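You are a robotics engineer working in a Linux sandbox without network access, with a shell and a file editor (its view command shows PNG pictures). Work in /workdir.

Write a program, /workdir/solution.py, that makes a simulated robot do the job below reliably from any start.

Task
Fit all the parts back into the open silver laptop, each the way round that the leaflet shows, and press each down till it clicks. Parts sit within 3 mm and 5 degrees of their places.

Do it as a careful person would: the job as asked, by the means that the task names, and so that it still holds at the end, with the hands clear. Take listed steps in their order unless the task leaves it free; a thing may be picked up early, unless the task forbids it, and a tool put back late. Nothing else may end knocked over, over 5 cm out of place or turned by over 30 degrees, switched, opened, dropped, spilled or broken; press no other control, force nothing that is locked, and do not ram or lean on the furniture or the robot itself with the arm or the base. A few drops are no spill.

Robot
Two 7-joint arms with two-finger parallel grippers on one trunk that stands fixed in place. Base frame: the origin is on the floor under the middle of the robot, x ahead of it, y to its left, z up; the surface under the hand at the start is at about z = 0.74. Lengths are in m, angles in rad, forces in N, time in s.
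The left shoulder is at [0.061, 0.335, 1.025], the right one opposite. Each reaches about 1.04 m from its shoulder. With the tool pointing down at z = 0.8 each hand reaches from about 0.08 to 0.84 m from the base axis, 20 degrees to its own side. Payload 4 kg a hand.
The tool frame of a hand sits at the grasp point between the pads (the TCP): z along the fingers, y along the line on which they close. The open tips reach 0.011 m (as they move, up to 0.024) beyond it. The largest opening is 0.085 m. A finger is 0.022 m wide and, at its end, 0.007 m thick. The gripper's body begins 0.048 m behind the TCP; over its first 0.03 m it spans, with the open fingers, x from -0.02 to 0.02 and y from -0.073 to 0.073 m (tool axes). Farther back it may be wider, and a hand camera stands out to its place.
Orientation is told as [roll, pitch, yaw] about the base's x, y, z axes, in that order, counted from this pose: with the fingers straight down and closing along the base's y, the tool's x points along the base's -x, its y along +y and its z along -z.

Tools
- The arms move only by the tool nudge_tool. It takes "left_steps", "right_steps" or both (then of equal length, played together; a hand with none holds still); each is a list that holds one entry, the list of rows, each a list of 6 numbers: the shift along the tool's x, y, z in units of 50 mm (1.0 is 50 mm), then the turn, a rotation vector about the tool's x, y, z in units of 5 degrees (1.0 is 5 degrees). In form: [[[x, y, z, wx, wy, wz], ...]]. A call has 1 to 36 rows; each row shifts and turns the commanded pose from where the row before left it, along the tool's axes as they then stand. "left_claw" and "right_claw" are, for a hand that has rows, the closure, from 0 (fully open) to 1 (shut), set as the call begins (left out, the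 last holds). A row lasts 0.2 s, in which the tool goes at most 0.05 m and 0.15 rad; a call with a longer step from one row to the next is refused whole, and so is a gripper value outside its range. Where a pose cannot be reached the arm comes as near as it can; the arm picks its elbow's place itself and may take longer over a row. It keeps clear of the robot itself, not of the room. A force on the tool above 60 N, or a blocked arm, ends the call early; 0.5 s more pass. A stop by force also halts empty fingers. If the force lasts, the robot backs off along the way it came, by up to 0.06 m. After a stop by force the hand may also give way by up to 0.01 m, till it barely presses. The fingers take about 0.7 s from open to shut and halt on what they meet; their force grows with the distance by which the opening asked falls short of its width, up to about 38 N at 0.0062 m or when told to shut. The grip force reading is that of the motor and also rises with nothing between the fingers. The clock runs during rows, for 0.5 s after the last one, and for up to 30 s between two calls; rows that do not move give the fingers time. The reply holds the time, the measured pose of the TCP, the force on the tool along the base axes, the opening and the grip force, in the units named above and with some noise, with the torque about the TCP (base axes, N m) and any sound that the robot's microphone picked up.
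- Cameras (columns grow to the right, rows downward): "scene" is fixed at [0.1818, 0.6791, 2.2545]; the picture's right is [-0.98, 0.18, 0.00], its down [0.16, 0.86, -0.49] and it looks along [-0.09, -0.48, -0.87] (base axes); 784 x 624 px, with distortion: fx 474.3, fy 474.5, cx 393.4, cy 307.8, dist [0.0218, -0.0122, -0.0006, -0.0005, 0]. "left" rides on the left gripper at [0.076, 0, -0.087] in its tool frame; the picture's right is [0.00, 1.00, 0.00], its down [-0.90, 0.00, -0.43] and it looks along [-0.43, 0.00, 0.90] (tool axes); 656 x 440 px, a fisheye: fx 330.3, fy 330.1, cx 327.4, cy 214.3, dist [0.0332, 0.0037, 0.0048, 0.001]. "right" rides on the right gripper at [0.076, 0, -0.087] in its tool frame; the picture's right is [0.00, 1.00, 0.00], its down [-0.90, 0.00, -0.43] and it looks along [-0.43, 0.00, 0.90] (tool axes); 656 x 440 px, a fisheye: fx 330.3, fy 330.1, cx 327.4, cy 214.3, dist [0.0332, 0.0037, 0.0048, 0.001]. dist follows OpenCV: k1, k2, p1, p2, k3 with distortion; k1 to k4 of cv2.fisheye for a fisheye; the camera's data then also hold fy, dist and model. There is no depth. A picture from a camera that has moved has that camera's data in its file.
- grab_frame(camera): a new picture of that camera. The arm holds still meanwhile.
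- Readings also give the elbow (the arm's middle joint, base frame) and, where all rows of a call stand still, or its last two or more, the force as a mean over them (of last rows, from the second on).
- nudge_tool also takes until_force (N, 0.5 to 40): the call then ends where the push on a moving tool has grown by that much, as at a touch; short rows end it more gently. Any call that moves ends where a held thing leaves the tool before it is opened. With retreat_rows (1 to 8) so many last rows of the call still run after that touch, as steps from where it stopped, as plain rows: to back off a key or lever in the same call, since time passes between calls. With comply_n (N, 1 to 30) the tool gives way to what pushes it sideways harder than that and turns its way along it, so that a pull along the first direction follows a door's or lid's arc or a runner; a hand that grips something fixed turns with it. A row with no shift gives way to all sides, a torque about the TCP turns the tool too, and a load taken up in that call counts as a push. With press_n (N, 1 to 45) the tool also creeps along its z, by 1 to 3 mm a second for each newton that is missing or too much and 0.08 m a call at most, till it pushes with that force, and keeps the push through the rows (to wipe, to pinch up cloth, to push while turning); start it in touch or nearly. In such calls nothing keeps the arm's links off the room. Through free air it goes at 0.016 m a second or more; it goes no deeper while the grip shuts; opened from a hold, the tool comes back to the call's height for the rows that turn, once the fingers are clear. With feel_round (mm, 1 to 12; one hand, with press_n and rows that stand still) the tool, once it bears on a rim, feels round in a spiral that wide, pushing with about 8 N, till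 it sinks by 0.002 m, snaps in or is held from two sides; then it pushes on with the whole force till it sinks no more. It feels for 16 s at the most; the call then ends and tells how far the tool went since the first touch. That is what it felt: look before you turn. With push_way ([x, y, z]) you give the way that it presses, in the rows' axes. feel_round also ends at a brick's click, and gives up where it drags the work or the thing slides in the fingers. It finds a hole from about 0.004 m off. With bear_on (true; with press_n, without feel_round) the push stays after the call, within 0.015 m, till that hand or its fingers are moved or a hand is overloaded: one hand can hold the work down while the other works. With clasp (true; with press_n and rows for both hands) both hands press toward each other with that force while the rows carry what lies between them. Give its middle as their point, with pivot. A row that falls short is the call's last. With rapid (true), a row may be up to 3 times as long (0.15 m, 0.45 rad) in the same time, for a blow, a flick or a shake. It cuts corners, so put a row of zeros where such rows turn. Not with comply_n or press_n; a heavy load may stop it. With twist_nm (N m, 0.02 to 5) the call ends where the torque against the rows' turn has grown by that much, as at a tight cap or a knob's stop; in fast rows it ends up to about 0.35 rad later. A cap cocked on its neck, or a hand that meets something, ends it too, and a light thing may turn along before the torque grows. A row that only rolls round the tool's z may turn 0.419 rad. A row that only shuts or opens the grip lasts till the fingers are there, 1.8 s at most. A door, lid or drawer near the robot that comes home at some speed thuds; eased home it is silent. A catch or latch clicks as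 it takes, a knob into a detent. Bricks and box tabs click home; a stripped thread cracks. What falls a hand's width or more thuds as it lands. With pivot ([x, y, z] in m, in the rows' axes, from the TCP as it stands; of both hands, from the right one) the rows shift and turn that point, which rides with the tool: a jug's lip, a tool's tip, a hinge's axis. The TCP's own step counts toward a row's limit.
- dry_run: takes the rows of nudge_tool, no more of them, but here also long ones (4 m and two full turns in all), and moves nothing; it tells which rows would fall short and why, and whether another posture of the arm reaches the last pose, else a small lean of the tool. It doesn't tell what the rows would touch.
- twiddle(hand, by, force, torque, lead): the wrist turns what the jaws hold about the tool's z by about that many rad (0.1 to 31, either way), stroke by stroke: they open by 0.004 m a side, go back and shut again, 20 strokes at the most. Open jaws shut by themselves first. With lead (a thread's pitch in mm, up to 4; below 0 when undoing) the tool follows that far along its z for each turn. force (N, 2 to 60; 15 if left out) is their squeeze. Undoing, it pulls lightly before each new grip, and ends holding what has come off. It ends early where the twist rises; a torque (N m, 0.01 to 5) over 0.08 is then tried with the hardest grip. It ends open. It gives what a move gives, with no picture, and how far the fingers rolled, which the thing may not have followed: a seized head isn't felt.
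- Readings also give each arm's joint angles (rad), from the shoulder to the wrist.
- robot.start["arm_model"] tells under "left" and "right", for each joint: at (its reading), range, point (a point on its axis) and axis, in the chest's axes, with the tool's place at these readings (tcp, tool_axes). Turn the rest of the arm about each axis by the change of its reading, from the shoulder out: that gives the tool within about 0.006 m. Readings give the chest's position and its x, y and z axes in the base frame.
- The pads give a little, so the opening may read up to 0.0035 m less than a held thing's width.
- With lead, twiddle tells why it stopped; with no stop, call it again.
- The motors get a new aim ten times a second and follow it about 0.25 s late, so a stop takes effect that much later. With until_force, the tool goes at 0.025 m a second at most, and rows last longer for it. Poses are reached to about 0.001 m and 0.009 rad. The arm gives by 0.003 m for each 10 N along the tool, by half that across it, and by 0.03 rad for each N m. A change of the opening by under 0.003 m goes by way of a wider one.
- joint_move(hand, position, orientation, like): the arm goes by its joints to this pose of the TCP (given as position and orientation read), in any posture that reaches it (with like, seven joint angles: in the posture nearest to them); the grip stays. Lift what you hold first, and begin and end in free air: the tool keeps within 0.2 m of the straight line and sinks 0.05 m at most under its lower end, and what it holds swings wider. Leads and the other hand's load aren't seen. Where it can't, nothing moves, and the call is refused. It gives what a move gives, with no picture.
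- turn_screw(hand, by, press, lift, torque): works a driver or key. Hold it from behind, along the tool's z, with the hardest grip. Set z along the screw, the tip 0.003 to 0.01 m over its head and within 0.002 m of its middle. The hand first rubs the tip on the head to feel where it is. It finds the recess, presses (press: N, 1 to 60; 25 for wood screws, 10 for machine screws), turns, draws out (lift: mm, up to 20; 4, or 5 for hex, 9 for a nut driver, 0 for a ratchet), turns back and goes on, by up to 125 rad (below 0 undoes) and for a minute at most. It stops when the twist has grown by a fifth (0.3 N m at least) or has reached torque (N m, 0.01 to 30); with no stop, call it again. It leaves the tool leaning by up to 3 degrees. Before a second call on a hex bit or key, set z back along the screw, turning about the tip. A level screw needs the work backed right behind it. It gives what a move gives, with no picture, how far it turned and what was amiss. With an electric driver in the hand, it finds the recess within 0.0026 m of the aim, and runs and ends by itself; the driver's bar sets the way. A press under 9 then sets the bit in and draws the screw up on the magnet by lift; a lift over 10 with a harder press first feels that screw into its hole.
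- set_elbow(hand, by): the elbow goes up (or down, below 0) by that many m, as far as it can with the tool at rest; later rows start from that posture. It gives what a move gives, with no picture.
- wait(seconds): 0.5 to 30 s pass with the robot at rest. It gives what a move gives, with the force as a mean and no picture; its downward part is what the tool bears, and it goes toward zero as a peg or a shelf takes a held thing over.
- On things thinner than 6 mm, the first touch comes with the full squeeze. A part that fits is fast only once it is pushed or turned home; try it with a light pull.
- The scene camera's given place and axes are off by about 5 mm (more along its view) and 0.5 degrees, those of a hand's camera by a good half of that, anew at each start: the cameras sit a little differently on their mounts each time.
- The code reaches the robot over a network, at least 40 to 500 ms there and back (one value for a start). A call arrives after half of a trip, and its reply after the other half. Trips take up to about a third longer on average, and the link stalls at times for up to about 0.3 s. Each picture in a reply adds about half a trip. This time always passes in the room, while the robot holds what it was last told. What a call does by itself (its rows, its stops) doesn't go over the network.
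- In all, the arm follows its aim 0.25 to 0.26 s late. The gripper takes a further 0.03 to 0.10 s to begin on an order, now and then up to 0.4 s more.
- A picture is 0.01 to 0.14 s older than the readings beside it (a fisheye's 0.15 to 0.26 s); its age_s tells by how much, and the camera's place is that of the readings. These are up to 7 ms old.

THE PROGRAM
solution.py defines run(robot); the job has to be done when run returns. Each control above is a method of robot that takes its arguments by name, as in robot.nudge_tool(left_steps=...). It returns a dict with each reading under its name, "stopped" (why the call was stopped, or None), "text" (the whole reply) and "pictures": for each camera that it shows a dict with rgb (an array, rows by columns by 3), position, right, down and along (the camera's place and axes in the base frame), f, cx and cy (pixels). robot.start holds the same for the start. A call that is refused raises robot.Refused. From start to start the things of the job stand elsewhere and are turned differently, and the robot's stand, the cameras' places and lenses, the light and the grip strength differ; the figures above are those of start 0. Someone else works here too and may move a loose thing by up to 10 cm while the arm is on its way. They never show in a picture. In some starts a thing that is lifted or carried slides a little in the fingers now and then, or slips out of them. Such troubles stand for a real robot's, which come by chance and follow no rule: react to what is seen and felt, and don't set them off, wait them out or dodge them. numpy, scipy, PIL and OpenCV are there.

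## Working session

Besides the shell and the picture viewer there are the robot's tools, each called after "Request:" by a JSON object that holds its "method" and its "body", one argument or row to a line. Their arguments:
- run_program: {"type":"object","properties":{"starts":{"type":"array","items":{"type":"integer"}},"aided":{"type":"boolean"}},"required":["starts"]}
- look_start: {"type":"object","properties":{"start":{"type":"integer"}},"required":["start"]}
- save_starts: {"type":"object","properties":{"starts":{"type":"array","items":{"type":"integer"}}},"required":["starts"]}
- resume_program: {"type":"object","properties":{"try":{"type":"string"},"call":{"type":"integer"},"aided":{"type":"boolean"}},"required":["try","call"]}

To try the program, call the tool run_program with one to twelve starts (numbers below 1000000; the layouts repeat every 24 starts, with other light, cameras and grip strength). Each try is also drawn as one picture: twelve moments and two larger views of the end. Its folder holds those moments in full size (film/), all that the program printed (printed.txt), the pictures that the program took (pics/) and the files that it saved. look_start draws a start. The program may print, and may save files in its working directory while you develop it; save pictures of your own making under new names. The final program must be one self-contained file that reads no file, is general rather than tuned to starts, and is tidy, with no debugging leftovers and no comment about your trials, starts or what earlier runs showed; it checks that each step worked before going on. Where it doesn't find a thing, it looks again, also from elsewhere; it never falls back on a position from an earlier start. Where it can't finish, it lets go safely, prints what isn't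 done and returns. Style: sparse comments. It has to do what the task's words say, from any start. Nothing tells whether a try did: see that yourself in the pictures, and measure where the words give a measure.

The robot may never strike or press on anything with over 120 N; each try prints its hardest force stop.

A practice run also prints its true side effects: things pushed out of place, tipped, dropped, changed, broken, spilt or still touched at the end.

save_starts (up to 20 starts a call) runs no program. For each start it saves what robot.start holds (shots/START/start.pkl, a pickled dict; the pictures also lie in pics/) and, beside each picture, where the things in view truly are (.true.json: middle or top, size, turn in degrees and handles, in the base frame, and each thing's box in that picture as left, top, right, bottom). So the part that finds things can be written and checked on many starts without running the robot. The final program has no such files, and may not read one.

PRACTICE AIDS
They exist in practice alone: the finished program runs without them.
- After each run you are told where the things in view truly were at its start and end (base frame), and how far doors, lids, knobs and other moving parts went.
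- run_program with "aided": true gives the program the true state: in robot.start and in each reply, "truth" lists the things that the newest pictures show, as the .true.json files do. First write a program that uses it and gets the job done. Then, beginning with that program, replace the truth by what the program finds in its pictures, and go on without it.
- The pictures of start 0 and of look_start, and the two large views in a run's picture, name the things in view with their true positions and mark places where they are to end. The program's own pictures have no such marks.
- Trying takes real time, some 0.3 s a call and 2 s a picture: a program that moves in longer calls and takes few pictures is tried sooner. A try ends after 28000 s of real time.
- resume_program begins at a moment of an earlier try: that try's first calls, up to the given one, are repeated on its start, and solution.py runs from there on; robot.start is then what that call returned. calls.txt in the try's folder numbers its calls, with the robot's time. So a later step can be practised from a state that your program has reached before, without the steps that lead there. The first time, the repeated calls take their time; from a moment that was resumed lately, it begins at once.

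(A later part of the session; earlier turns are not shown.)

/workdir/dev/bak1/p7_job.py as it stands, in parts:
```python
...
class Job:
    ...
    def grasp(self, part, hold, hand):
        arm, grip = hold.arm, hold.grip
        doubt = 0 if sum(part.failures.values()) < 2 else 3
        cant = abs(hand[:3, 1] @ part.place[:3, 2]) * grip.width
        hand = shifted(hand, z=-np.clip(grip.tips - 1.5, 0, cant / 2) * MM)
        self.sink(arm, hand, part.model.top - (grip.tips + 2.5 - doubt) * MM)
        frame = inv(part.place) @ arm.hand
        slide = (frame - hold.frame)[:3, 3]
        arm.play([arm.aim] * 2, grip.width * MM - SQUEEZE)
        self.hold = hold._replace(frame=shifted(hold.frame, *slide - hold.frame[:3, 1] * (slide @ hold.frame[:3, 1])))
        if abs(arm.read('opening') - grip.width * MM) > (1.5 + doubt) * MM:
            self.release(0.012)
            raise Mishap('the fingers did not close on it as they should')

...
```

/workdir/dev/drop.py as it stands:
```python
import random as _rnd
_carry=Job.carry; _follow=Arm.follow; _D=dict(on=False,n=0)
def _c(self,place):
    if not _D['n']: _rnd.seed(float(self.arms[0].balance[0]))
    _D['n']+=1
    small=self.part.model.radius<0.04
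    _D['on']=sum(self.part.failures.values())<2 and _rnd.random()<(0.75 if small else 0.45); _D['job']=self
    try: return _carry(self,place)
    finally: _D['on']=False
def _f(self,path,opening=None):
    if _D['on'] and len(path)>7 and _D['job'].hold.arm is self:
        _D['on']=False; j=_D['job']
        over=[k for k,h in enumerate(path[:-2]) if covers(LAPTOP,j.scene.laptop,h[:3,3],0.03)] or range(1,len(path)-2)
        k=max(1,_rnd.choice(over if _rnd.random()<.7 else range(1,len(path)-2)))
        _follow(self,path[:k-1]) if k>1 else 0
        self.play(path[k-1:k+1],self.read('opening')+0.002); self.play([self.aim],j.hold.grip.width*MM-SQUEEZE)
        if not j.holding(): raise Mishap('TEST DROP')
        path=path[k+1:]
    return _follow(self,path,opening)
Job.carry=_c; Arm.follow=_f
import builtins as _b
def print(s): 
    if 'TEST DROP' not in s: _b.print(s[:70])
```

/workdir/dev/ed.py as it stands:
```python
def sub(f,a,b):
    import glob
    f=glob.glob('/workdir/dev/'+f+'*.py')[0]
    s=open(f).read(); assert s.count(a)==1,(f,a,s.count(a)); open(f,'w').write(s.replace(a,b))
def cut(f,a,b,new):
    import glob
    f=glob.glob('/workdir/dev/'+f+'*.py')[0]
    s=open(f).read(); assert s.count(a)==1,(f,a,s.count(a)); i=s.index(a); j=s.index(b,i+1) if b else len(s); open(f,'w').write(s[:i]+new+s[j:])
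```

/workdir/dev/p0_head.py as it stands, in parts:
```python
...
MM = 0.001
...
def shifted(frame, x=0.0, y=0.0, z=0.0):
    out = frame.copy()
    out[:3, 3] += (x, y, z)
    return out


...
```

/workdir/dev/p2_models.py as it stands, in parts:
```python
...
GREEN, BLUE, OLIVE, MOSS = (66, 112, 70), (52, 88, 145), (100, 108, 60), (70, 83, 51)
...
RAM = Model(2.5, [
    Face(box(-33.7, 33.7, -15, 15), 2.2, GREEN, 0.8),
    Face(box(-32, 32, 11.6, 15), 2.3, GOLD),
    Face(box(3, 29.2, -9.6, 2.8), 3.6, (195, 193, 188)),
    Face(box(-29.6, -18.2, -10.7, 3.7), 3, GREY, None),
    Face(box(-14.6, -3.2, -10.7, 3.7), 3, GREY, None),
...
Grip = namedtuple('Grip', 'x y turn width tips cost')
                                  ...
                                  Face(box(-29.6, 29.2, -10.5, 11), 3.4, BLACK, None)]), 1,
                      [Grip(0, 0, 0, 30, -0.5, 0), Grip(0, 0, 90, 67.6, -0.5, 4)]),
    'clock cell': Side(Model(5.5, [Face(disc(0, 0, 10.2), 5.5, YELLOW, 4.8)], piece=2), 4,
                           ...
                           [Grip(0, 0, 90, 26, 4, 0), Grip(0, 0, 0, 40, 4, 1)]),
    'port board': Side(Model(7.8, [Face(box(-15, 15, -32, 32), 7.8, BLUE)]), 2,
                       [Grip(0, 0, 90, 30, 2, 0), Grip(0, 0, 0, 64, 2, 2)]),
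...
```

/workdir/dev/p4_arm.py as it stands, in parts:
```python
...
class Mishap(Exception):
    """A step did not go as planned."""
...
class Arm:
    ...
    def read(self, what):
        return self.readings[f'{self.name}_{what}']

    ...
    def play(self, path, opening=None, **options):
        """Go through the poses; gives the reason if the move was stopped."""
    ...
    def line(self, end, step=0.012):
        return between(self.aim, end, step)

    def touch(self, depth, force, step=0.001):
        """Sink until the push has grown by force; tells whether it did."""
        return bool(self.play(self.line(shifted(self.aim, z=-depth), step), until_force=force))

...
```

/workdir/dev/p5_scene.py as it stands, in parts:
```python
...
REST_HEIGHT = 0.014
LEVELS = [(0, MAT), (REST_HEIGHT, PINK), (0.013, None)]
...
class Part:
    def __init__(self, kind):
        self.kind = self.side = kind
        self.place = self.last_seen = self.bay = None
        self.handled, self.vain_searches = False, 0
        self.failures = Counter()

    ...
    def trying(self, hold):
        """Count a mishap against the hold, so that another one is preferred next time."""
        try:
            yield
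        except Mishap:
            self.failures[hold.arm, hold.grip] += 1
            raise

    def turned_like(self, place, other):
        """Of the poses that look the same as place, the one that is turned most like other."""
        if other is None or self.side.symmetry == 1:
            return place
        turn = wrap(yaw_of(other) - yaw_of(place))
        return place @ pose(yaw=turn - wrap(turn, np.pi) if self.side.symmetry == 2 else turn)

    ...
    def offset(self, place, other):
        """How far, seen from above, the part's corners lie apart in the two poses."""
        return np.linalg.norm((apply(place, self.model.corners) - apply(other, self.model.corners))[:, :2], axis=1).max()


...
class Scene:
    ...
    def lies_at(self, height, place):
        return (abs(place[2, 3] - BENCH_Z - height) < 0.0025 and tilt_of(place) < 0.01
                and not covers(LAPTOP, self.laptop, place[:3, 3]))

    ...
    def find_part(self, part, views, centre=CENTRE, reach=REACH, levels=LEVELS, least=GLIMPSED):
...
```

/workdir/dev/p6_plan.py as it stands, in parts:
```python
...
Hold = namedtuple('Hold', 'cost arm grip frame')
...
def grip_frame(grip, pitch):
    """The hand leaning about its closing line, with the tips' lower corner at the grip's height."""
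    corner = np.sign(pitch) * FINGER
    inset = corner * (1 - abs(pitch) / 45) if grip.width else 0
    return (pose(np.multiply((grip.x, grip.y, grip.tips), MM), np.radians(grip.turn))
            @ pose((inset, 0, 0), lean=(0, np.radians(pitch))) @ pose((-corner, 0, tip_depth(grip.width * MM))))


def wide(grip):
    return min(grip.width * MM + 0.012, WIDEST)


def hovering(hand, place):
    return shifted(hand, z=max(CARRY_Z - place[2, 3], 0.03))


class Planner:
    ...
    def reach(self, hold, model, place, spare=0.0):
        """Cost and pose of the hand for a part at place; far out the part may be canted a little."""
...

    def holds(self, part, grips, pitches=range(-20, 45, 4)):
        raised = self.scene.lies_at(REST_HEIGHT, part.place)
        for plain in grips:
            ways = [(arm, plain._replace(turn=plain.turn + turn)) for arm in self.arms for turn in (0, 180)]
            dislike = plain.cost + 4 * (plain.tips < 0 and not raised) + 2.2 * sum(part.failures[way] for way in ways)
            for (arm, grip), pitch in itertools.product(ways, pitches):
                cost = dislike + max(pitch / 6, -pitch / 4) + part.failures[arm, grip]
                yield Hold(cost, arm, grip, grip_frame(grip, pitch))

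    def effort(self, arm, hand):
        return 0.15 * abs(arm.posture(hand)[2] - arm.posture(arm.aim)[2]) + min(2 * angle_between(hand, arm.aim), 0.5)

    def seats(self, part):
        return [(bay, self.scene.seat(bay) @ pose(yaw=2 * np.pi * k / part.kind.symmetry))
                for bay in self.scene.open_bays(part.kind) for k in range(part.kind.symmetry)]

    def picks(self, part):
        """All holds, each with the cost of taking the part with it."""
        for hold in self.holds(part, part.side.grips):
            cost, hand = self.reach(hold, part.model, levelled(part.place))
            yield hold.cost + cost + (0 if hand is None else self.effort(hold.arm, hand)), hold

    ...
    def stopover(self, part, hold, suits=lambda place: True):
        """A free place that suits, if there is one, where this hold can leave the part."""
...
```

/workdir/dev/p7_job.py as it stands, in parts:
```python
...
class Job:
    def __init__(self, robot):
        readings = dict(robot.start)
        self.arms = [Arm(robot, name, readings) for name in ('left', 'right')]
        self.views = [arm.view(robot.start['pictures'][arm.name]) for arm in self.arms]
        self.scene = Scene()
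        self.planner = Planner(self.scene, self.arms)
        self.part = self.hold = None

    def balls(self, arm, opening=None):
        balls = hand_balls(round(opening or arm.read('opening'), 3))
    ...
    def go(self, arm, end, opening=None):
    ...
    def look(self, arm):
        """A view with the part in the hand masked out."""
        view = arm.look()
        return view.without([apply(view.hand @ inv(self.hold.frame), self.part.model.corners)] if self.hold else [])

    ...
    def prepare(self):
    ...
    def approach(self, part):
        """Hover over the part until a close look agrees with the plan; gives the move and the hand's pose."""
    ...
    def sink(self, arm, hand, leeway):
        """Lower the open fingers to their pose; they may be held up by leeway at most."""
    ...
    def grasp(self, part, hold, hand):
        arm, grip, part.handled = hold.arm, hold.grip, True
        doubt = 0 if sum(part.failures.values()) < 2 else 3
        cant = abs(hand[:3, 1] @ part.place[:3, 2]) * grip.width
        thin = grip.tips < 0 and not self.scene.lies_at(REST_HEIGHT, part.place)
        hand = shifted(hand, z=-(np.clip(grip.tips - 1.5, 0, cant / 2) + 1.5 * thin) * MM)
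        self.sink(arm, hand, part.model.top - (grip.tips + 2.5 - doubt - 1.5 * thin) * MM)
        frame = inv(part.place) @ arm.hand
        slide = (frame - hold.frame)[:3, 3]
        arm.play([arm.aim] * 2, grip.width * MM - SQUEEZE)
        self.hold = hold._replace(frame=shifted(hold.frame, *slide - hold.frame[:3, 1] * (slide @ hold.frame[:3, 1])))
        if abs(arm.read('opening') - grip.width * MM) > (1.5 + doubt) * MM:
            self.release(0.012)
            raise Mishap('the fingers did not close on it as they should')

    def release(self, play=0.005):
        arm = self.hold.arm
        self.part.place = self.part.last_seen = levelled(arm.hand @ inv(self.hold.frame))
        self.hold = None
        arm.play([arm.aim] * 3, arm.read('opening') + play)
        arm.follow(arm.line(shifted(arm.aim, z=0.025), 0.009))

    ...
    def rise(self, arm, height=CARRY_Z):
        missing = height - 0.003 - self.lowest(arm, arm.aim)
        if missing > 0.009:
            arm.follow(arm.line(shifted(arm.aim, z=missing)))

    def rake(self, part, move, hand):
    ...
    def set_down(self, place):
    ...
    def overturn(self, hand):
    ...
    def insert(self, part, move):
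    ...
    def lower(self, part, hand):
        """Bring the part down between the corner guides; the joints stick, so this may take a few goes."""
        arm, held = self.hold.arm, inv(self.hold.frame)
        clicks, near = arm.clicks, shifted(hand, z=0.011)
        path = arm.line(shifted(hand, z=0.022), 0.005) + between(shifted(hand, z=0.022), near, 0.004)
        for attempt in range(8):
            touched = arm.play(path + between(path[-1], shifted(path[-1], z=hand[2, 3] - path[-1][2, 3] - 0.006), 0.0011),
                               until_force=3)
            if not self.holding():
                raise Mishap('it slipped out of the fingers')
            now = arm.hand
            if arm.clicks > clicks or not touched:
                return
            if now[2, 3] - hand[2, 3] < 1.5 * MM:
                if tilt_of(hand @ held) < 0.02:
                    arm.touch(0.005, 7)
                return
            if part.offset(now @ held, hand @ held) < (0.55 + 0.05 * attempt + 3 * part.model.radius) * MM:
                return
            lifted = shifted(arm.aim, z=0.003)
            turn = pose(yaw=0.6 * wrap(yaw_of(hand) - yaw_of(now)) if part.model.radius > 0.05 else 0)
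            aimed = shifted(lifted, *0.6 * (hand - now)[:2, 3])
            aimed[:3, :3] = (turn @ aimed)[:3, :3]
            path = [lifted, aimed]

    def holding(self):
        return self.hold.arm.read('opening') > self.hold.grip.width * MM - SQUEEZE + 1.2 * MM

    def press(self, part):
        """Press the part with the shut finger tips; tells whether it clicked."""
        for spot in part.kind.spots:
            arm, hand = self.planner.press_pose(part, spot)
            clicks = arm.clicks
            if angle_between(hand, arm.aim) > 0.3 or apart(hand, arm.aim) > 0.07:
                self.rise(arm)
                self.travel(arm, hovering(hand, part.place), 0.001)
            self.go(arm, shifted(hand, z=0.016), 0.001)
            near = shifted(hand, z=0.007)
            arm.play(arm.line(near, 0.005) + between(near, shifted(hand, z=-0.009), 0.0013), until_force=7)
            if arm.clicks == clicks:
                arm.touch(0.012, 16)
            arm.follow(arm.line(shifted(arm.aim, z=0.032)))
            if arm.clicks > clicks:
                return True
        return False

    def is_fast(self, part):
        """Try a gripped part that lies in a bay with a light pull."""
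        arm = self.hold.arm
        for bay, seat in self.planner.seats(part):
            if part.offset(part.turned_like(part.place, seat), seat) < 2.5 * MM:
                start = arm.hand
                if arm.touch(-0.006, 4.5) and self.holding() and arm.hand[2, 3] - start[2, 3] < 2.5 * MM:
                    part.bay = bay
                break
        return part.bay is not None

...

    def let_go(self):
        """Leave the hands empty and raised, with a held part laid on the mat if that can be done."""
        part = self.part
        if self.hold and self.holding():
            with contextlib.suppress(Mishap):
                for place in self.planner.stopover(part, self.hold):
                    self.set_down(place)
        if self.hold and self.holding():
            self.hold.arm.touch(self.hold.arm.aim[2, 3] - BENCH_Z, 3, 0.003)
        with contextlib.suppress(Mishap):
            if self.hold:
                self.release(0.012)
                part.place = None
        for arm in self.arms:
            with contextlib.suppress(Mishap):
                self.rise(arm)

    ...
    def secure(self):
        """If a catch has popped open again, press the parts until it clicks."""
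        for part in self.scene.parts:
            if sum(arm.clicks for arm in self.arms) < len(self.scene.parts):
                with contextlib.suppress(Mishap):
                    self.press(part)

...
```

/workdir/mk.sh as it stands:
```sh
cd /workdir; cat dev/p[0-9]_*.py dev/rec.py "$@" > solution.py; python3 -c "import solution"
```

```bash
cd /workdir/dev && python3 - <<'P'
from ed import *
sub('p2',"7.8, BLUE)","7.8, MOSS)")
sub('p7',"""            if not self.holding():
                raise Mishap('it slipped out of the fingers')
            now = arm.hand
            if arm.clicks > clicks or not touched:
                return
""","""            if arm.clicks > clicks:
                return
            if not self.holding() or 'left the tool' in str(touched):
                raise Mishap('it slipped out of the fingers')
            now = arm.hand
            if not touched:
                return
""")
sub('p7',"""        self.hold = None
        arm.play([arm.aim] * 3, arm.read('opening') + play)
""","""        opening, self.hold = max(arm.read('opening'), self.hold.grip.width * MM) + play, None
        arm.play([arm.aim] * 3, opening)
""")
sub('p5',"self.handled, self.vain_searches = False, 0","self.handled = self.pressed = False\n        self.vain_searches = 0")
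sub('p7',"arm, grip, part.handled = hold.arm, hold.grip, True\n","arm, grip = hold.arm, hold.grip\n        part.handled, part.pressed = True, False\n")
sub('p7','''tells whether it clicked."""
''','''tells whether it clicked."""
        part.pressed = True
''')
cut('p7',"    def is_fast(","    def let_go(",'''    def is_fast(self, arm):
        """Try the gripped part with a light pull."""
        start = arm.hand
        return arm.touch(-0.006, 4.5) and self.holding() and arm.hand[2, 3] - start[2, 3] < 2.5 * MM

    def spare_clicks(self):
        """How many more catches were heard to take than parts are known to be fitted."""
        return sum(arm.clicks for arm in self.arms) - sum(bool(part.bay) for part in self.scene.parts)

    def advance(self, part):
        move, hand = self.approach(part)
        arm, bay = move.hold.arm, self.planner.bay_under(part)
        if bay and not part.pressed:
            if self.spare_clicks() > 0 or self.press(part):
                part.bay = bay
            return
        with part.trying(move.hold):
            if move.action == 'rake':
                self.rake(part, move, hand)
                return
            self.grasp(part, move.hold, hand)
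            if bay and self.is_fast(arm):
                part.bay = bay
                self.release()
            elif move.action == 'overturn':
                self.overturn(move.place)
            elif move.action == 'shift':
                self.set_down(move.place)
            else:
                self.insert(part, move)
            self.rise(arm)

''')
sub('p7',"if sum(arm.clicks for arm in self.arms) < len(self.scene.parts):","if self.spare_clicks() < 0:")
sub('p6',"    def picks(self, part):",'''    def bay_under(self, part):
        """The bay in which the part already lies, the right way round, or None."""
        return next((bay for bay, seat in self.seats(part) if part.side is part.kind
                     and part.offset(part.turned_like(part.place, seat), seat) < 2.5 * MM), None)

    def picks(self, part):''')
P
cat > ramx.py <<'P'
def _work(self):
    self.prepare(); sc=self.scene; part=self.part=sc.parts[2]
    move,hand=self.approach(part); self.grasp(part,move.hold,hand); arm=move.hold.arm
    V=[Hold(0,arm,g,grip_frame(g,p)) for g in(Grip(0,0,0,30,0,0),Grip(0,0,90,67.6,0,0)) for p in(0,28)]
    self.set_down(self.planner.stopover(part,self.hold,lambda pl:all(self.planner.reach(h,RAM,pl,.004)[0]<1 for h in V))[0]); self.rise(arm)
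    for w,pitch,tips,sq in _VAR:
        g=Grip(0,0,0 if w==30 else 90,w,tips,0); f=grip_frame(g,pitch)
        self.go(arm,hovering(part.place@f,part.place),wide(g)); sc.find_part(part,[arm.look()],part.place[:3,3],(.02,.02),LEVELS[:1])
        self.sink(arm,part.place@f,.01); arm.play([arm.aim]*3,(w-sq)*MM); z0=arm.hand[2,3]; w0=arm.read('opening'); F=arm.read('mean force')[2]; G=arm.read('grip_force')
        up=shifted(arm.aim,z=.012); path=arm.line(up)
        for k in range(5): path+=[shifted(up,x) for x in(.03,.03,0,-.03,-.03,0)]
        st=arm.play(path+[up]*2); st=st or arm.play([up]*25); w1=arm.read('opening'); sag=None
        if not st and w1>w*MM-.002:
            arm.touch(.016,3,.001); arm.play([arm.aim]*2); sag=round((arm.hand[2,3]-z0)*1e3,1)
        print(w,pitch,tips,sq,'F%.0f g%.0f w%.1f %.1f %.1f'%(F,G,w0*1e3,w1*1e3,arm.read('opening')*1e3),'sag',sag,(st or '')[11:17],end=' | ')
        arm.play([arm.aim]*3,wide(g)); self.rise(arm)
Job.work=_work
_VAR=[(30,0,-3.5,6),(30,0,0,6),(30,0,-1,3.5),(30,8,-1,6),(30,16,-1,6),(30,28,-1,6),(30,16,-3.5,6),(67.6,0,-1,6),(67.6,0,-3.5,6),(67.6,16,-1,6)]
P
cd ..; sh mk.sh dev/ramx.py
```

```text
(no output)
```

Request:
{"method": "run_program", "body": {
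  "starts": [5,9,0],
  "aided": true
}}

```text
start 5: the program ran to its end; ended at 371 s after 126 calls; force stops 0; side effects: none; picture: runs/022_start5/film.png
truly, at the start (base frame, m): silver laptop middle [0.63, 0.04, 0.75], turned -86.0 degrees; blower fan middle [0.347, 0.236, 0.745], turned -71.0 degrees; copper heat pipe middle [0.648, 0.327, 0.744], turned -103.0 degrees; laptop ram board middle [0.531, -0.228, 0.756], turned -80.0 degrees; wifi module middle [0.612, -0.195, 0.756], turned -80.0 degrees; yellow clock cell middle [0.621, -0.242, 0.757], turned -80.0 degrees; slim disk middle [0.739, -0.314, 0.744], turned 34.0 degrees; blue port board middle [0.546, -0.306, 0.758], turned -80.0 degrees; charging board middle [0.629, -0.292, 0.76], turned -80.0 degrees; flat battery middle [0.866, 0.291, 0.745], turned 170.0 degrees; laptop speaker middle [0.367, 0.045, 0.745], turned -24.0 degrees; laptop speaker middle [0.433, 0.312, 0.745], turned 69.0 degrees; pink parts rest middle [0.574, -0.253, 0.747], turned -80.0 degrees; power module middle [0.543, 0.512, 0.766], turned -90.0 degrees; red ram stick middle [0.685, 0.508, 0.763], turned -90.0 degrees; finned heat sink middle [0.543, 0.59, 0.763], turned -90.0 degrees
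truly, at the end (base frame, m): silver laptop middle [0.63, 0.04, 0.75], turned -86.0 degrees; blower fan middle [0.347, 0.236, 0.745], turned -71.0 degrees; copper heat pipe middle [0.648, 0.327, 0.744], turned -103.0 degrees; laptop ram board middle [0.411, 0.124, 0.742], turned 8.0 degrees; wifi module middle [0.612, -0.195, 0.756], turned -80.0 degrees; yellow clock cell middle [0.621, -0.242, 0.757], turned -80.0 degrees; slim disk middle [0.739, -0.314, 0.744], turned 34.0 degrees; blue port board middle [0.546, -0.306, 0.758], turned -80.0 degrees; charging board middle [0.629, -0.292, 0.76], turned -80.0 degrees; flat battery middle [0.866, 0.291, 0.745], turned 170.0 degrees; laptop speaker middle [0.367, 0.045, 0.745], turned -24.0 degrees; laptop speaker middle [0.433, 0.312, 0.745], turned 69.0 degrees; card rack middle [0.623, 0.612, 0.747], turned -90.0 degrees; black video plug middle [0.625, -0.565, 0.745], turned -90.0 degrees
30 0 -3.5 6 F3 g0 w22.8 24.1 24.1 sag None  | 30 0 0 6 F-0 g0 w24.3 24.3 24.3 sag None  | 30 0 -1 3.5 F2 g1 w26.9 26.5 26.5 sag None  | 30 8 -1 6 F-0 g12 w29.2 29.2 29.2 sag -0.1  | 30 16 -1 6 F0 g0 w22.9 23.4 23.4 sag None  | 30 28 -1 6 F0 g12 w29.6 29.6 29.6 sag 0.1  | 30 16 -3.5 6 F1 g12 w30.1 30.1 30.1 sag 0.4  | 67.6 0 -1 6 F1 g1 w62.7 62.3 62.3 sag None  | 67.6 0 -3.5 6 F5 g5 w64.2 62.1 62.1 sag None row 3  | 67.6 16 -1 6 F2 g16 w67.5 67.5 67.5 sag 0.0  | Not fitted: fan, heat pipe, ram board, clock cell, wifi module, charging board, port board, disk, speaker, speaker, battery

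start 9: the program ran to its end; ended at 357 s after 134 calls; force stops 0; side effects: none; picture: runs/022_start9/film.png
truly, at the start (base frame, m): silver laptop middle [0.527, -0.04, 0.75], turned -167.0 degrees; blower fan middle [0.476, 0.322, 0.745], turned -164.0 degrees; copper heat pipe middle [0.637, 0.233, 0.744], turned -100.0 degrees; laptop ram board middle [0.42, -0.274, 0.756], turned -94.0 degrees; wifi module middle [0.507, -0.262, 0.756], turned -94.0 degrees; yellow clock cell middle [0.503, -0.31, 0.757], turned -94.0 degrees; slim disk middle [0.6, -0.273, 0.744], turned -64.0 degrees; blue port board middle [0.416, -0.354, 0.758], turned -94.0 degrees; charging board middle [0.5, -0.36, 0.76], turned -94.0 degrees; flat battery middle [0.808, 0.284, 0.745], turned -147.0 degrees; laptop speaker middle [0.5, 0.198, 0.745], turned -108.0 degrees; laptop speaker middle [0.403, 0.213, 0.745], turned 165.0 degrees; pink parts rest middle [0.455, -0.308, 0.747], turned -94.0 degrees; power module middle [0.543, 0.412, 0.766], turned -90.0 degrees
truly, at the end (base frame, m): silver laptop middle [0.527, -0.04, 0.75], turned -167.0 degrees; blower fan middle [0.476, 0.322, 0.745], turned -164.0 degrees; copper heat pipe middle [0.637, 0.233, 0.744], turned -100.0 degrees; laptop ram board middle [0.661, -0.411, 0.742], turned -63.0 degrees; wifi module middle [0.507, -0.262, 0.756], turned -94.0 degrees; yellow clock cell middle [0.503, -0.31, 0.757], turned -94.0 degrees; slim disk middle [0.6, -0.273, 0.744], turned -64.0 degrees; blue port board middle [0.416, -0.354, 0.758], turned -94.0 degrees; charging board middle [0.5, -0.36, 0.76], turned -94.0 degrees; flat battery middle [0.808, 0.284, 0.745], turned -147.0 degrees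; laptop speaker middle [0.5, 0.198, 0.745], turned -108.0 degrees; laptop speaker middle [0.403, 0.213, 0.745], turned 165.0 degrees; cooler fan middle [0.523, 0.588, 0.753], turned -90.0 degrees; finned heat sink middle [0.543, 0.49, 0.763], turned -90.0 degrees; power module middle [0.543, 0.412, 0.766], turned -90.0 degrees; black video plug middle [0.625, -0.665, 0.745], turned -90.0 degrees
30 0 -3.5 6 F9 g5 w26.2 24.4 24.4 sag None row 4  | 30 0 0 6 F2 g0 w24.1 24.1 24.1 sag None  | 30 0 -1 3.5 F2 g0 w26.1 26.1 26.1 sag None  | 30 8 -1 6 F0 g15 w29.9 29.9 29.9 sag -0.2  | 30 16 -1 6 F0 g15 w30.1 30.1 30.1 sag 0.0  | 30 28 -1 6 F1 g0 w24.1 23.7 23.7 sag None  | 30 16 -3.5 6 F13 g16 w30.0 30.0 30.0 sag -0.2  | 67.6 0 -1 6 F1 g15 w67.8 60.9 60.9 sag None row 31 | 67.6 0 -3.5 6 F8 g4 w62.6 61.9 61.9 sag None  | 67.6 16 -1 6 F3 g1 w61.4 61.4 61.4 sag None  | Not fitted: fan, heat pipe, ram board, clock cell, wifi module, charging board, port board, disk, speaker, speaker, battery

start 0: the program ran to its end; ended at 386 s after 134 calls; force stops 0; side effects: none; picture: runs/022_start0/film.png
truly, at the start (base frame, m): silver laptop middle [0.71, -0.048, 0.75], turned -90.0 degrees; blower fan middle [0.895, 0.237, 0.745], turned 98.0 degrees; copper heat pipe middle [0.712, 0.215, 0.744], turned 16.0 degrees; laptop ram board middle [0.678, -0.3, 0.756], turned -92.0 degrees; wifi module middle [0.765, -0.285, 0.756], turned -92.0 degrees; yellow clock cell middle [0.764, -0.332, 0.757], turned -92.0 degrees; slim disk middle [0.523, -0.309, 0.744], turned -62.0 degrees; blue port board middle [0.678, -0.38, 0.758], turned -92.0 degrees; charging board middle [0.762, -0.382, 0.76], turned -92.0 degrees; flat battery middle [0.731, 0.337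, 0.745], turned -1.0 degrees; laptop speaker middle [0.521, 0.056, 0.745], turned 164.0 degrees; laptop speaker middle [0.447, -0.002, 0.745], turned -51.0 degrees; pink parts rest middle [0.715, -0.333, 0.747], turned -92.0 degrees
truly, at the end (base frame, m): silver laptop middle [0.712, -0.048, 0.75], turned -89.0 degrees; blower fan middle [0.895, 0.237, 0.745], turned 98.0 degrees; copper heat pipe middle [0.712, 0.215, 0.744], turned 16.0 degrees; laptop ram board middle [0.491, -0.187, 0.742], turned -39.0 degrees; wifi module middle [0.765, -0.285, 0.756], turned -92.0 degrees; yellow clock cell middle [0.764, -0.332, 0.757], turned -92.0 degrees; slim disk middle [0.523, -0.309, 0.744], turned -62.0 degrees; blue port board middle [0.678, -0.38, 0.758], turned -92.0 degrees; charging board middle [0.762, -0.382, 0.76], turned -92.0 degrees; flat battery middle [0.731, 0.337, 0.745], turned -1.0 degrees; laptop speaker middle [0.521, 0.056, 0.745], turned 164.0 degrees; laptop speaker middle [0.447, -0.002, 0.745], turned -51.0 degrees; cooler fan middle [0.623, 0.588, 0.753], turned -90.0 degrees; finned heat sink middle [0.643, 0.49, 0.763], turned -90.0 degrees
30 0 -3.5 6 F3 g29 w29.7 25.7 25.7 sag None row 21 | 30 0 0 6 F4 g0 w23.8 23.8 23.8 sag None  | 30 0 -1 3.5 F3 g3 w27.3 26.5 26.5 sag None row 3  | 30 8 -1 6 F2 g30 w30.0 30.0 30.0 sag 0.2  | 30 16 -1 6 F1 g29 w29.9 29.9 29.9 sag 0.1  | 30 28 -1 6 F2 g30 w30.3 30.3 30.3 sag -0.2  | 30 16 -3.5 6 F16 g22 w30.0 30.0 30.0 sag 0.5  | 67.6 0 -1 6 F2 g23 w67.2 62.5 62.5 sag None row 6  | 67.6 0 -3.5 6 F14 g7 w63.4 62.0 62.0 sag None  | 67.6 16 -1 6 F2 g23 w67.3 67.3 67.3 sag 0.2  | Not fitted: fan, heat pipe, ram board, clock cell, wifi module, charging board, port board, disk, speaker, speaker, battery
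```

```bash
cd /workdir/dev && python3 - <<'P'
from ed import *
cut('p6',"    def holds(self","    def effort(",'''    def is_shallow(self, part, grip):
        """Whether the fingers cannot reach below a thin board as they should; only their corners will bite."""
        return grip.tips < 0 and not self.scene.lies_at(REST_HEIGHT, part.place)

    def holds(self, part, grips, pitches=range(-20, 45, 4)):
        for plain in grips:
            ways = [(arm, plain._replace(turn=plain.turn + turn)) for arm in self.arms for turn in (0, 180)]
            shallow = self.is_shallow(part, plain)
            dislike = plain.cost + 2 * shallow + 2.2 * sum(part.failures[way] for way in ways)
            for (arm, grip), pitch in itertools.product(ways, pitches):
                if abs(pitch) >= 12 or not shallow:
                    cost = dislike + max(pitch / 6, -pitch / 4) + part.failures[arm, grip]
                    yield Hold(cost, arm, grip, grip_frame(grip, pitch))

''')
sub('p7',"""        thin = grip.tips < 0 and not self.scene.lies_at(REST_HEIGHT, part.place)
        hand = shifted(hand, z=-(np.clip(grip.tips - 1.5, 0, cant / 2) + 1.5 * thin) * MM)
""","""        deeper = 1.5 * self.planner.is_shallow(part, grip)
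        hand = shifted(hand, z=-(np.clip(grip.tips - 1.5, 0, cant / 2) + deeper) * MM)
""")
sub('p7',"- doubt - 1.5 * thin)","- doubt - deeper)")
sub('p2',"[Grip(0, 0, 0, 30, -0.5, 0), Grip(0, 0, 90, 67.6, -0.5, 4)]","[Grip(0, 0, 0, 30, -1, 0), Grip(0, 0, 90, 67.6, -1, 4)]")
P
cd ..; python3 dev/plansim.py | grep '!!'; sh mk.sh dev/drop.py
```

```text
(no output)
```

Request:
{"method": "run_program", "body": {
  "starts": [2407,2409,2414,2418,2421,2404],
  "aided": true
}}

```text
start 2407: the program ran to its end; ended at 434 s after 179 calls; force stops 0; side effects: none; picture: runs/023_start2407/film.png
truly, at the start (base frame, m): silver laptop middle [0.478, -0.028, 0.75], turned 12.0 degrees; blower fan middle [0.399, 0.23, 0.745], turned 93.0 degrees; copper heat pipe middle [0.644, 0.214, 0.744], turned -90.0 degrees; laptop ram board middle [0.471, -0.381, 0.756], turned -68.0 degrees; wifi module middle [0.543, -0.332, 0.756], turned -68.0 degrees; yellow clock cell middle [0.562, -0.376, 0.757], turned -68.0 degrees; slim disk middle [0.57, -0.23, 0.744], turned -16.0 degrees; blue port board middle [0.503, -0.454, 0.758], turned -68.0 degrees; charging board middle [0.581, -0.422, 0.76], turned -68.0 degrees; flat battery middle [0.787, 0.187, 0.745], turned -69.0 degrees; laptop speaker middle [0.531, 0.208, 0.745], turned 127.0 degrees; laptop speaker middle [0.577, 0.346, 0.745], turned 27.0 degrees; pink parts rest middle [0.518, -0.396, 0.747], turned -68.0 degrees; black video plug middle [0.625, -0.665, 0.745], turned -90.0 degrees; leaflet middle [0.789, -0.163, 0.873], turned -91.0 degrees
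truly, at the end (base frame, m): silver laptop middle [0.478, -0.028, 0.75], turned 12.0 degrees; blower fan middle [0.384, -0.126, 0.756], turned 12.0 degrees; copper heat pipe middle [0.403, -0.098, 0.759], turned 13.0 degrees; laptop ram board middle [0.435, -0.011, 0.759], turned 12.0 degrees; wifi module middle [0.536, -0.079, 0.757], turned 13.0 degrees; yellow clock cell middle [0.581, -0.072, 0.756], turned -116.0 degrees; slim disk middle [0.555, -0.004, 0.756], turned 12.0 degrees; blue port board middle [0.633, -0.053, 0.758], turned 11.0 degrees; charging board middle [0.62, 0.022, 0.76], turned 12.0 degrees; flat battery middle [0.462, 0.049, 0.756], turned 12.0 degrees; laptop speaker middle [0.59, 0.083, 0.756], turned 12.0 degrees; cooler fan middle [0.523, 0.588, 0.753], turned -90.0 degrees; finned heat sink middle [0.543, 0.49, 0.763], turned -90.0 degrees; processor middle [0.603, 0.6, 0.756], turned -90.0 degrees; pink parts rest middle [0.518, -0.396, 0.747], turned -68.0 degrees; black video plug middle [0.625, -0.665, 0.745], turned -90.0 degrees
All parts have clicked home.

start 2409: the program ran to its end; ended at 515 s after 192 calls; force stops 0; side effects: none; picture: runs/023_start2409/film.png
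truly, at the start (base frame, m): silver laptop middle [0.527, -0.04, 0.75], turned -167.0 degrees; blower fan middle [0.476, 0.322, 0.745], turned -164.0 degrees; copper heat pipe middle [0.637, 0.233, 0.744], turned -100.0 degrees; laptop ram board middle [0.42, -0.274, 0.756], turned -94.0 degrees; wifi module middle [0.507, -0.262, 0.756], turned -94.0 degrees; yellow clock cell middle [0.503, -0.31, 0.757], turned -94.0 degrees; slim disk middle [0.6, -0.273, 0.744], turned -64.0 degrees; blue port board middle [0.416, -0.354, 0.758], turned -94.0 degrees; charging board middle [0.5, -0.36, 0.76], turned -94.0 degrees; flat battery middle [0.808, 0.284, 0.745], turned -147.0 degrees; laptop speaker middle [0.5, 0.198, 0.745], turned -108.0 degrees; laptop speaker middle [0.403, 0.213, 0.745], turned 165.0 degrees; pink parts rest middle [0.455, -0.308, 0.747], turned -94.0 degrees; power module middle [0.543, 0.412, 0.766], turned -90.0 degrees; red ram stick middle [0.685, 0.408, 0.763], turned -90.0 degrees; finned heat sink middle [0.543, 0.49, 0.763], turned -90.0 degrees
truly, at the end (base frame, m): silver laptop middle [0.527, -0.04, 0.75], turned -167.0 degrees; blower fan middle [0.619, 0.059, 0.756], turned -167.0 degrees; copper heat pipe middle [0.602, 0.03, 0.759], turned -167.0 degrees; laptop ram board middle [0.57, -0.057, 0.759], turned -167.0 degrees; wifi module middle [0.469, 0.01, 0.757], turned -167.0 degrees; yellow clock cell middle [0.423, 0.002, 0.756], turned 53.0 degrees; slim disk middle [0.451, -0.066, 0.756], turned -167.0 degrees; blue port board middle [0.371, -0.018, 0.758], turned -167.0 degrees; charging board middle [0.386, -0.093, 0.76], turned -167.0 degrees; flat battery middle [0.545, -0.117, 0.756], turned -167.0 degrees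; laptop speaker middle [0.675, -0.094, 0.756], turned 13.0 degrees; laptop speaker middle [0.418, -0.153, 0.756], turned -167.0 degrees; cooler fan middle [0.523, 0.588, 0.753], turned -90.0 degrees; finned heat sink middle [0.543, 0.49, 0.763], turned -90.0 degrees; processor middle [0.603, 0.6, 0.756], turned -90.0 degrees; power module middle [0.543, 0.412, 0.766], turned -90.0 degrees
speaker: the fingers did not close on it as they should
All parts have clicked home.

start 2414: the program ran to its end; ended at 486 s after 203 calls; force stops 0; side effects: none; picture: runs/023_start2414/film.png
truly, at the start (base frame, m): silver laptop middle [0.594, -0.088, 0.75], turned 91.0 degrees; blower fan middle [0.487, 0.148, 0.745], turned -140.0 degrees; copper heat pipe middle [0.654, 0.217, 0.744], turned -82.0 degrees; laptop ram board middle [0.547, -0.391, 0.756], turned -59.0 degrees; wifi module middle [0.611, -0.331, 0.756], turned -59.0 degrees; yellow clock cell middle [0.636, -0.372, 0.757], turned -59.0 degrees; slim disk middle [0.796, -0.401, 0.744], turned -67.0 degrees; blue port board middle [0.59, -0.458, 0.758], turned -59.0 degrees; charging board middle [0.662, -0.414, 0.76], turned -59.0 degrees; flat battery middle [0.688, 0.345, 0.745], turned 0.0 degrees; laptop speaker middle [0.781, 0.089, 0.745], turned -100.0 degrees; laptop speaker middle [0.54, 0.289, 0.745], turned -118.0 degrees; pink parts rest middle [0.596, -0.398, 0.747], turned -59.0 degrees; power module middle [0.593, 0.412, 0.766], turned -90.0 degrees
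truly, at the end (base frame, m): silver laptop middle [0.594, -0.088, 0.75], turned 91.0 degrees; blower fan middle [0.671, -0.199, 0.756], turned 91.0 degrees; copper heat pipe middle [0.647, -0.175, 0.759], turned 91.0 degrees; laptop ram board middle [0.568, -0.126, 0.759], turned 90.0 degrees; wifi module middle [0.656, -0.041, 0.757], turned 91.0 degrees; yellow clock cell middle [0.657, 0.005, 0.756], turned -28.0 degrees; slim disk middle [0.585, -0.008, 0.756], turned 91.0 degrees; blue port board middle [0.648, 0.06, 0.758], turned 91.0 degrees; charging board middle [0.572, 0.061, 0.76], turned 91.0 degrees; flat battery middle [0.515, -0.088, 0.756], turned 91.0 degrees; laptop speaker middle [0.507, 0.043, 0.756], turned -89.0 degrees; laptop speaker middle [0.51, -0.221, 0.756], turned -89.0 degrees; cooler fan middle [0.573, 0.588, 0.753], turned -90.0 degrees; finned heat sink middle [0.593, 0.49, 0.763], turned -90.0 degrees; processor middle [0.653, 0.6, 0.756], turned -90.0 degrees; power module middle [0.593, 0.412, 0.766], turned -90.0 degrees
All parts have clicked home.

start 2418: the program ran to its end; ended at 453 s after 180 calls; force stops 0; side effects: none; picture: runs/023_start2418/film.png
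truly, at the start (base frame, m): silver laptop middle [0.564, 0.023, 0.75], turned 176.0 degrees; blower fan middle [0.579, 0.226, 0.745], turned -86.0 degrees; copper heat pipe middle [0.603, 0.394, 0.744], turned -73.0 degrees; laptop ram board middle [0.448, -0.229, 0.756], turned -56.0 degrees; wifi module middle [0.51, -0.166, 0.756], turned -56.0 degrees; yellow clock cell middle [0.536, -0.206, 0.757], turned -56.0 degrees; slim disk middle [0.767, -0.235, 0.744], turned -24.0 degrees; blue port board middle [0.494, -0.294, 0.758], turned -56.0 degrees; charging board middle [0.564, -0.248, 0.76], turned -56.0 degrees; flat battery middle [0.742, 0.391, 0.745], turned -86.0 degrees; laptop speaker middle [0.447, 0.286, 0.745], turned 61.0 degrees; laptop speaker middle [0.855, 0.372, 0.745], turned 147.0 degrees; pink parts rest middle [0.498, -0.234, 0.747], turned -56.0 degrees; power module middle [0.543, 0.562, 0.766], turned -90.0 degrees; leaflet middle [0.892, 0.084, 0.873], turned -89.0 degrees
truly, at the end (base frame, m): silver laptop middle [0.564, 0.023, 0.75], turned 176.0 degrees; blower fan middle [0.682, 0.09, 0.756], turned 176.0 degrees; copper heat pipe middle [0.656, 0.068, 0.759], turned 176.0 degrees; laptop ram board middle [0.6, -0.006, 0.759], turned 176.0 degrees; wifi module middle [0.523, 0.088, 0.757], turned 175.0 degrees; yellow clock cell middle [0.477, 0.094, 0.756], turned 78.0 degrees; slim disk middle [0.484, 0.021, 0.756], turned 176.0 degrees; blue port board middle [0.422, 0.09, 0.758], turned 176.0 degrees; charging board middle [0.414, 0.014, 0.76], turned 176.0 degrees; flat battery middle [0.558, -0.056, 0.756], turned 176.0 degrees; laptop speaker middle [0.426, -0.053, 0.756], turned 176.0 degrees; laptop speaker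 middle [0.689, -0.073, 0.756], turned 176.0 degrees; finned heat sink middle [0.543, 0.64, 0.763], turned -90.0 degrees; power module middle [0.543, 0.562, 0.766], turned -90.0 degrees; cooler fan middle [0.523, 0.738, 0.753], turned -90.0 degrees; card rack middle [0.623, 0.662, 0.747], turned -90.0 degrees
fan: the fingers did not close on it as they should
All parts have clicked home.

start 2421: the program ran to its end; ended at 409 s after 182 calls; force stops 0; side effects: none; picture: runs/023_start2421/film.png
truly, at the start (base frame, m): silver laptop middle [0.585, -0.028, 0.75], turned -89.0 degrees; blower fan middle [0.812, 0.262, 0.745], turned -8.0 degrees; copper heat pipe middle [0.627, 0.303, 0.744], turned -103.0 degrees; laptop ram board middle [0.527, -0.303, 0.756], turned -110.0 degrees; wifi module middle [0.614, -0.316, 0.756], turned -110.0 degrees; yellow clock cell middle [0.598, -0.361, 0.757], turned -110.0 degrees; slim disk middle [0.726, -0.406, 0.744], turned 55.0 degrees; blue port board middle [0.502, -0.379, 0.758], turned -110.0 degrees; charging board middle [0.581, -0.408, 0.76], turned -110.0 degrees; flat battery middle [0.447, 0.304, 0.745], turned 1.0 degrees; laptop speaker middle [0.376, -0.036, 0.745], turned 122.0 degrees; laptop speaker middle [0.558, 0.18, 0.745], turned -160.0 degrees; pink parts rest middle [0.552, -0.346, 0.747], turned -110.0 degrees
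truly, at the end (base frame, m): silver laptop middle [0.586, -0.028, 0.75], turned -89.0 degrees; blower fan middle [0.507, 0.083, 0.756], turned -89.0 degrees; copper heat pipe middle [0.532, 0.06, 0.759], turned -89.0 degrees; laptop ram board middle [0.611, 0.011, 0.759], turned -89.0 degrees; wifi module middle [0.525, -0.075, 0.757], turned -89.0 degrees; yellow clock cell middle [0.523, -0.121, 0.756], turned 160.0 degrees; slim disk middle [0.595, -0.108, 0.756], turned -89.0 degrees; blue port board middle [0.532, -0.176, 0.758], turned -89.0 degrees; charging board middle [0.608, -0.176, 0.76], turned -89.0 degrees; flat battery middle [0.665, -0.026, 0.756], turned -89.0 degrees; laptop speaker middle [0.674, -0.158, 0.756], turned -89.0 degrees; laptop speaker middle [0.669, 0.106, 0.756], turned 91.0 degrees; cooler fan middle [0.523, 0.638, 0.753], turned -90.0 degrees; processor middle [0.603, 0.65, 0.756], turned -90.0 degrees; black video plug middle [0.625, -0.615, 0.745], turned -90.0 degrees; card rack middle [0.623, 0.562, 0.747], turned -90.0 degrees
All parts have clicked home.

start 2404: the program ran to its end; ended at 443 s after 179 calls; force stops 0; side effects: none; picture: runs/023_start2404/film.png
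truly, at the start (base frame, m): silver laptop middle [0.641, 0.055, 0.75], turned -87.0 degrees; blower fan middle [0.412, -0.004, 0.745], turned -85.0 degrees; copper heat pipe middle [0.611, 0.405, 0.744], turned -75.0 degrees; laptop ram board middle [0.548, -0.219, 0.756], turned -116.0 degrees; wifi module middle [0.634, -0.241, 0.756], turned -116.0 degrees; yellow clock cell middle [0.613, -0.284, 0.757], turned -116.0 degrees; slim disk middle [0.759, -0.307, 0.744], turned -64.0 degrees; blue port board middle [0.515, -0.292, 0.758], turned -116.0 degrees; charging board middle [0.591, -0.329, 0.76], turned -116.0 degrees; flat battery middle [0.795, 0.42, 0.745], turned -40.0 degrees; laptop speaker middle [0.32, 0.374, 0.745], turned 131.0 degrees; laptop speaker middle [0.436, 0.258, 0.745], turned 45.0 degrees; pink parts rest middle [0.569, -0.265, 0.747], turned -116.0 degrees; power module middle [0.543, 0.562, 0.766], turned -90.0 degrees; red ram stick middle [0.685, 0.558, 0.763], turned -90.0 degrees; red ram stick middle [0.685, 0.6, 0.763], turned -90.0 degrees
truly, at the end (base frame, m): silver laptop middle [0.64, 0.055, 0.75], turned -87.0 degrees; blower fan middle [0.559, 0.163, 0.756], turned -87.0 degrees; copper heat pipe middle [0.584, 0.141, 0.759], turned -88.0 degrees; laptop ram board middle [0.664, 0.094, 0.759], turned -87.0 degrees; wifi module middle [0.581, 0.006, 0.757], turned -87.0 degrees; yellow clock cell middle [0.581, -0.04, 0.756], turned 96.0 degrees; slim disk middle [0.652, -0.024, 0.756], turned -87.0 degrees; blue port board middle [0.592, -0.094, 0.758], turned -87.0 degrees; charging board middle [0.668, -0.093, 0.76], turned -87.0 degrees; flat battery middle [0.719, 0.059, 0.756], turned -87.0 degrees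; laptop speaker middle [0.733, -0.073, 0.756], turned 93.0 degrees; laptop speaker middle [0.72, 0.191, 0.756], turned -87.0 degrees; finned heat sink middle [0.543, 0.64, 0.763], turned -90.0 degrees; power module middle [0.543, 0.562, 0.766], turned -90.0 degrees; cooler fan middle [0.523, 0.738, 0.753], turned -90.0 degrees; processor middle [0.603, 0.75, 0.756], turned -90.0 degrees
All parts have clicked home.
```

```bash
cd /workdir && ls && ls dev runs | head -100 && grep -c "TEST DROP" runs/023*/log.txt runs/023*/*/log.txt 2>/dev/null; cat dev/drop.py; cat mk.sh; cat lg.sh
```

```text
dev
lg.sh
mk.sh
pics
rs.sh
runs
shots
solution.py
start0
t.py
tl.py
tl.txt
dev:
avg.py
ba.py
bak1
base0.py
cal20.pkl
cal7.pkl
cam.py
dbg1.py
dbg2.py
drop.py
e1.py
e2.py
e3.py
e4.py
e5.py
ed.py
flip.py
geo.py
hand.py
lap_sweep.npz
lapcams.pkl
lib.py
mounts.pkl
ov.py
over1.py
over2.py
p0_head.py
p1_shapes.py
p2_models.py
p3_vision.py
p4_arm.py
p5_scene.py
p6_plan.py
p7_job.py
plan2.py
plansim.py
pv.py
ramstat.py
ramx.py
rec.py
refine.py
res.py
res_.py
st.py
t1.py
t10.py
t11.py
t12.py
t13.py
t14.py
t15.py
t2.py
t3.py
t4.py
t5.py
t6.py
t7.py
t8.py
t9.py
x1.py

runs:
003_start20
004_start20
005_start7
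006_start7
007_start8
008_start2
009_start2
010_start2
011_start0
011_start19
011_start6
012_start0
012_start21
012_start22
012_start6
013_start0
013_start21
013_start22
013_start6
014_start12
014_start15
014_start17
014_start20
014_start23
014_start5
015_start49
015_start51
015_start52
015_start55
015_start56
015_start57
016_start50
016_start52
016_start58
016_start59
016_start61
016_start62
runs/023_start2404/log.txt:0
runs/023_start2407/log.txt:0
runs/023_start2409/log.txt:0
runs/023_start2414/log.txt:0
runs/023_start2418/log.txt:0
runs/023_start2421/log.txt:0
import random as _rnd
_carry=Job.carry; _follow=Arm.follow; _D=dict(on=False,n=0)
def _c(self,place):
    if not _D['n']: _rnd.seed(float(self.arms[0].balance[0]))
    _D['n']+=1
    small=self.part.model.radius<0.04
    _D['on']=sum(self.part.failures.values())<2 and _rnd.random()<(0.75 if small else 0.45); _D['job']=self
    try: return _carry(self,place)
    finally: _D['on']=False
def _f(self,path,opening=None):
    if _D['on'] and len(path)>7 and _D['job'].hold.arm is self:
        _D['on']=False; j=_D['job']
        over=[k for k,h in enumerate(path[:-2]) if covers(LAPTOP,j.scene.laptop,h[:3,3],0.03)] or range(1,len(path)-2)
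        k=max(1,_rnd.choice(over if _rnd.random()<.7 else range(1,len(path)-2)))
        _follow(self,path[:k-1]) if k>1 else 0
        self.play(path[k-1:k+1],self.read('opening')+0.002); self.play([self.aim],j.hold.grip.width*MM-SQUEEZE)
        if not j.holding(): raise Mishap('TEST DROP')
        path=path[k+1:]
    return _follow(self,path,opening)
Job.carry=_c; Arm.follow=_f
import builtins as _b
def print(s): 
    if 'TEST DROP' not in s: _b.print(s[:70])
cd /workdir; cat dev/p[0-9]_*.py dev/rec.py "$@" > solution.py; python3 -c "import solution"
# lg.sh RUN START [from to]: without range only the notes
f=/workdir/runs/$(printf %03d $1)_start$2/log.txt
if [ -z "$3" ]; then grep -v "^#" $f; else awk -v a=$3 -v b=$4 '/^#/{n=substr($1,2)+0} n>=a&&n<=b' $f; fi | sed -E "s/, 'stopped in row[^']*': .*//; s/\{'until_force': ([0-9.]+)\}/uf\1/; s/\{'stopped': .stopped in row ([0-9]+) \([a-z ]*\)/STOP\1/; s/, /,/g; s/ j=\[[^]]*\]/${J:+&}/; s/t=[0-9.]+ //; s/recognise /see /; s/next_move //; s/; the commanded pose.*//" | cut -c1-${W:-170}
```

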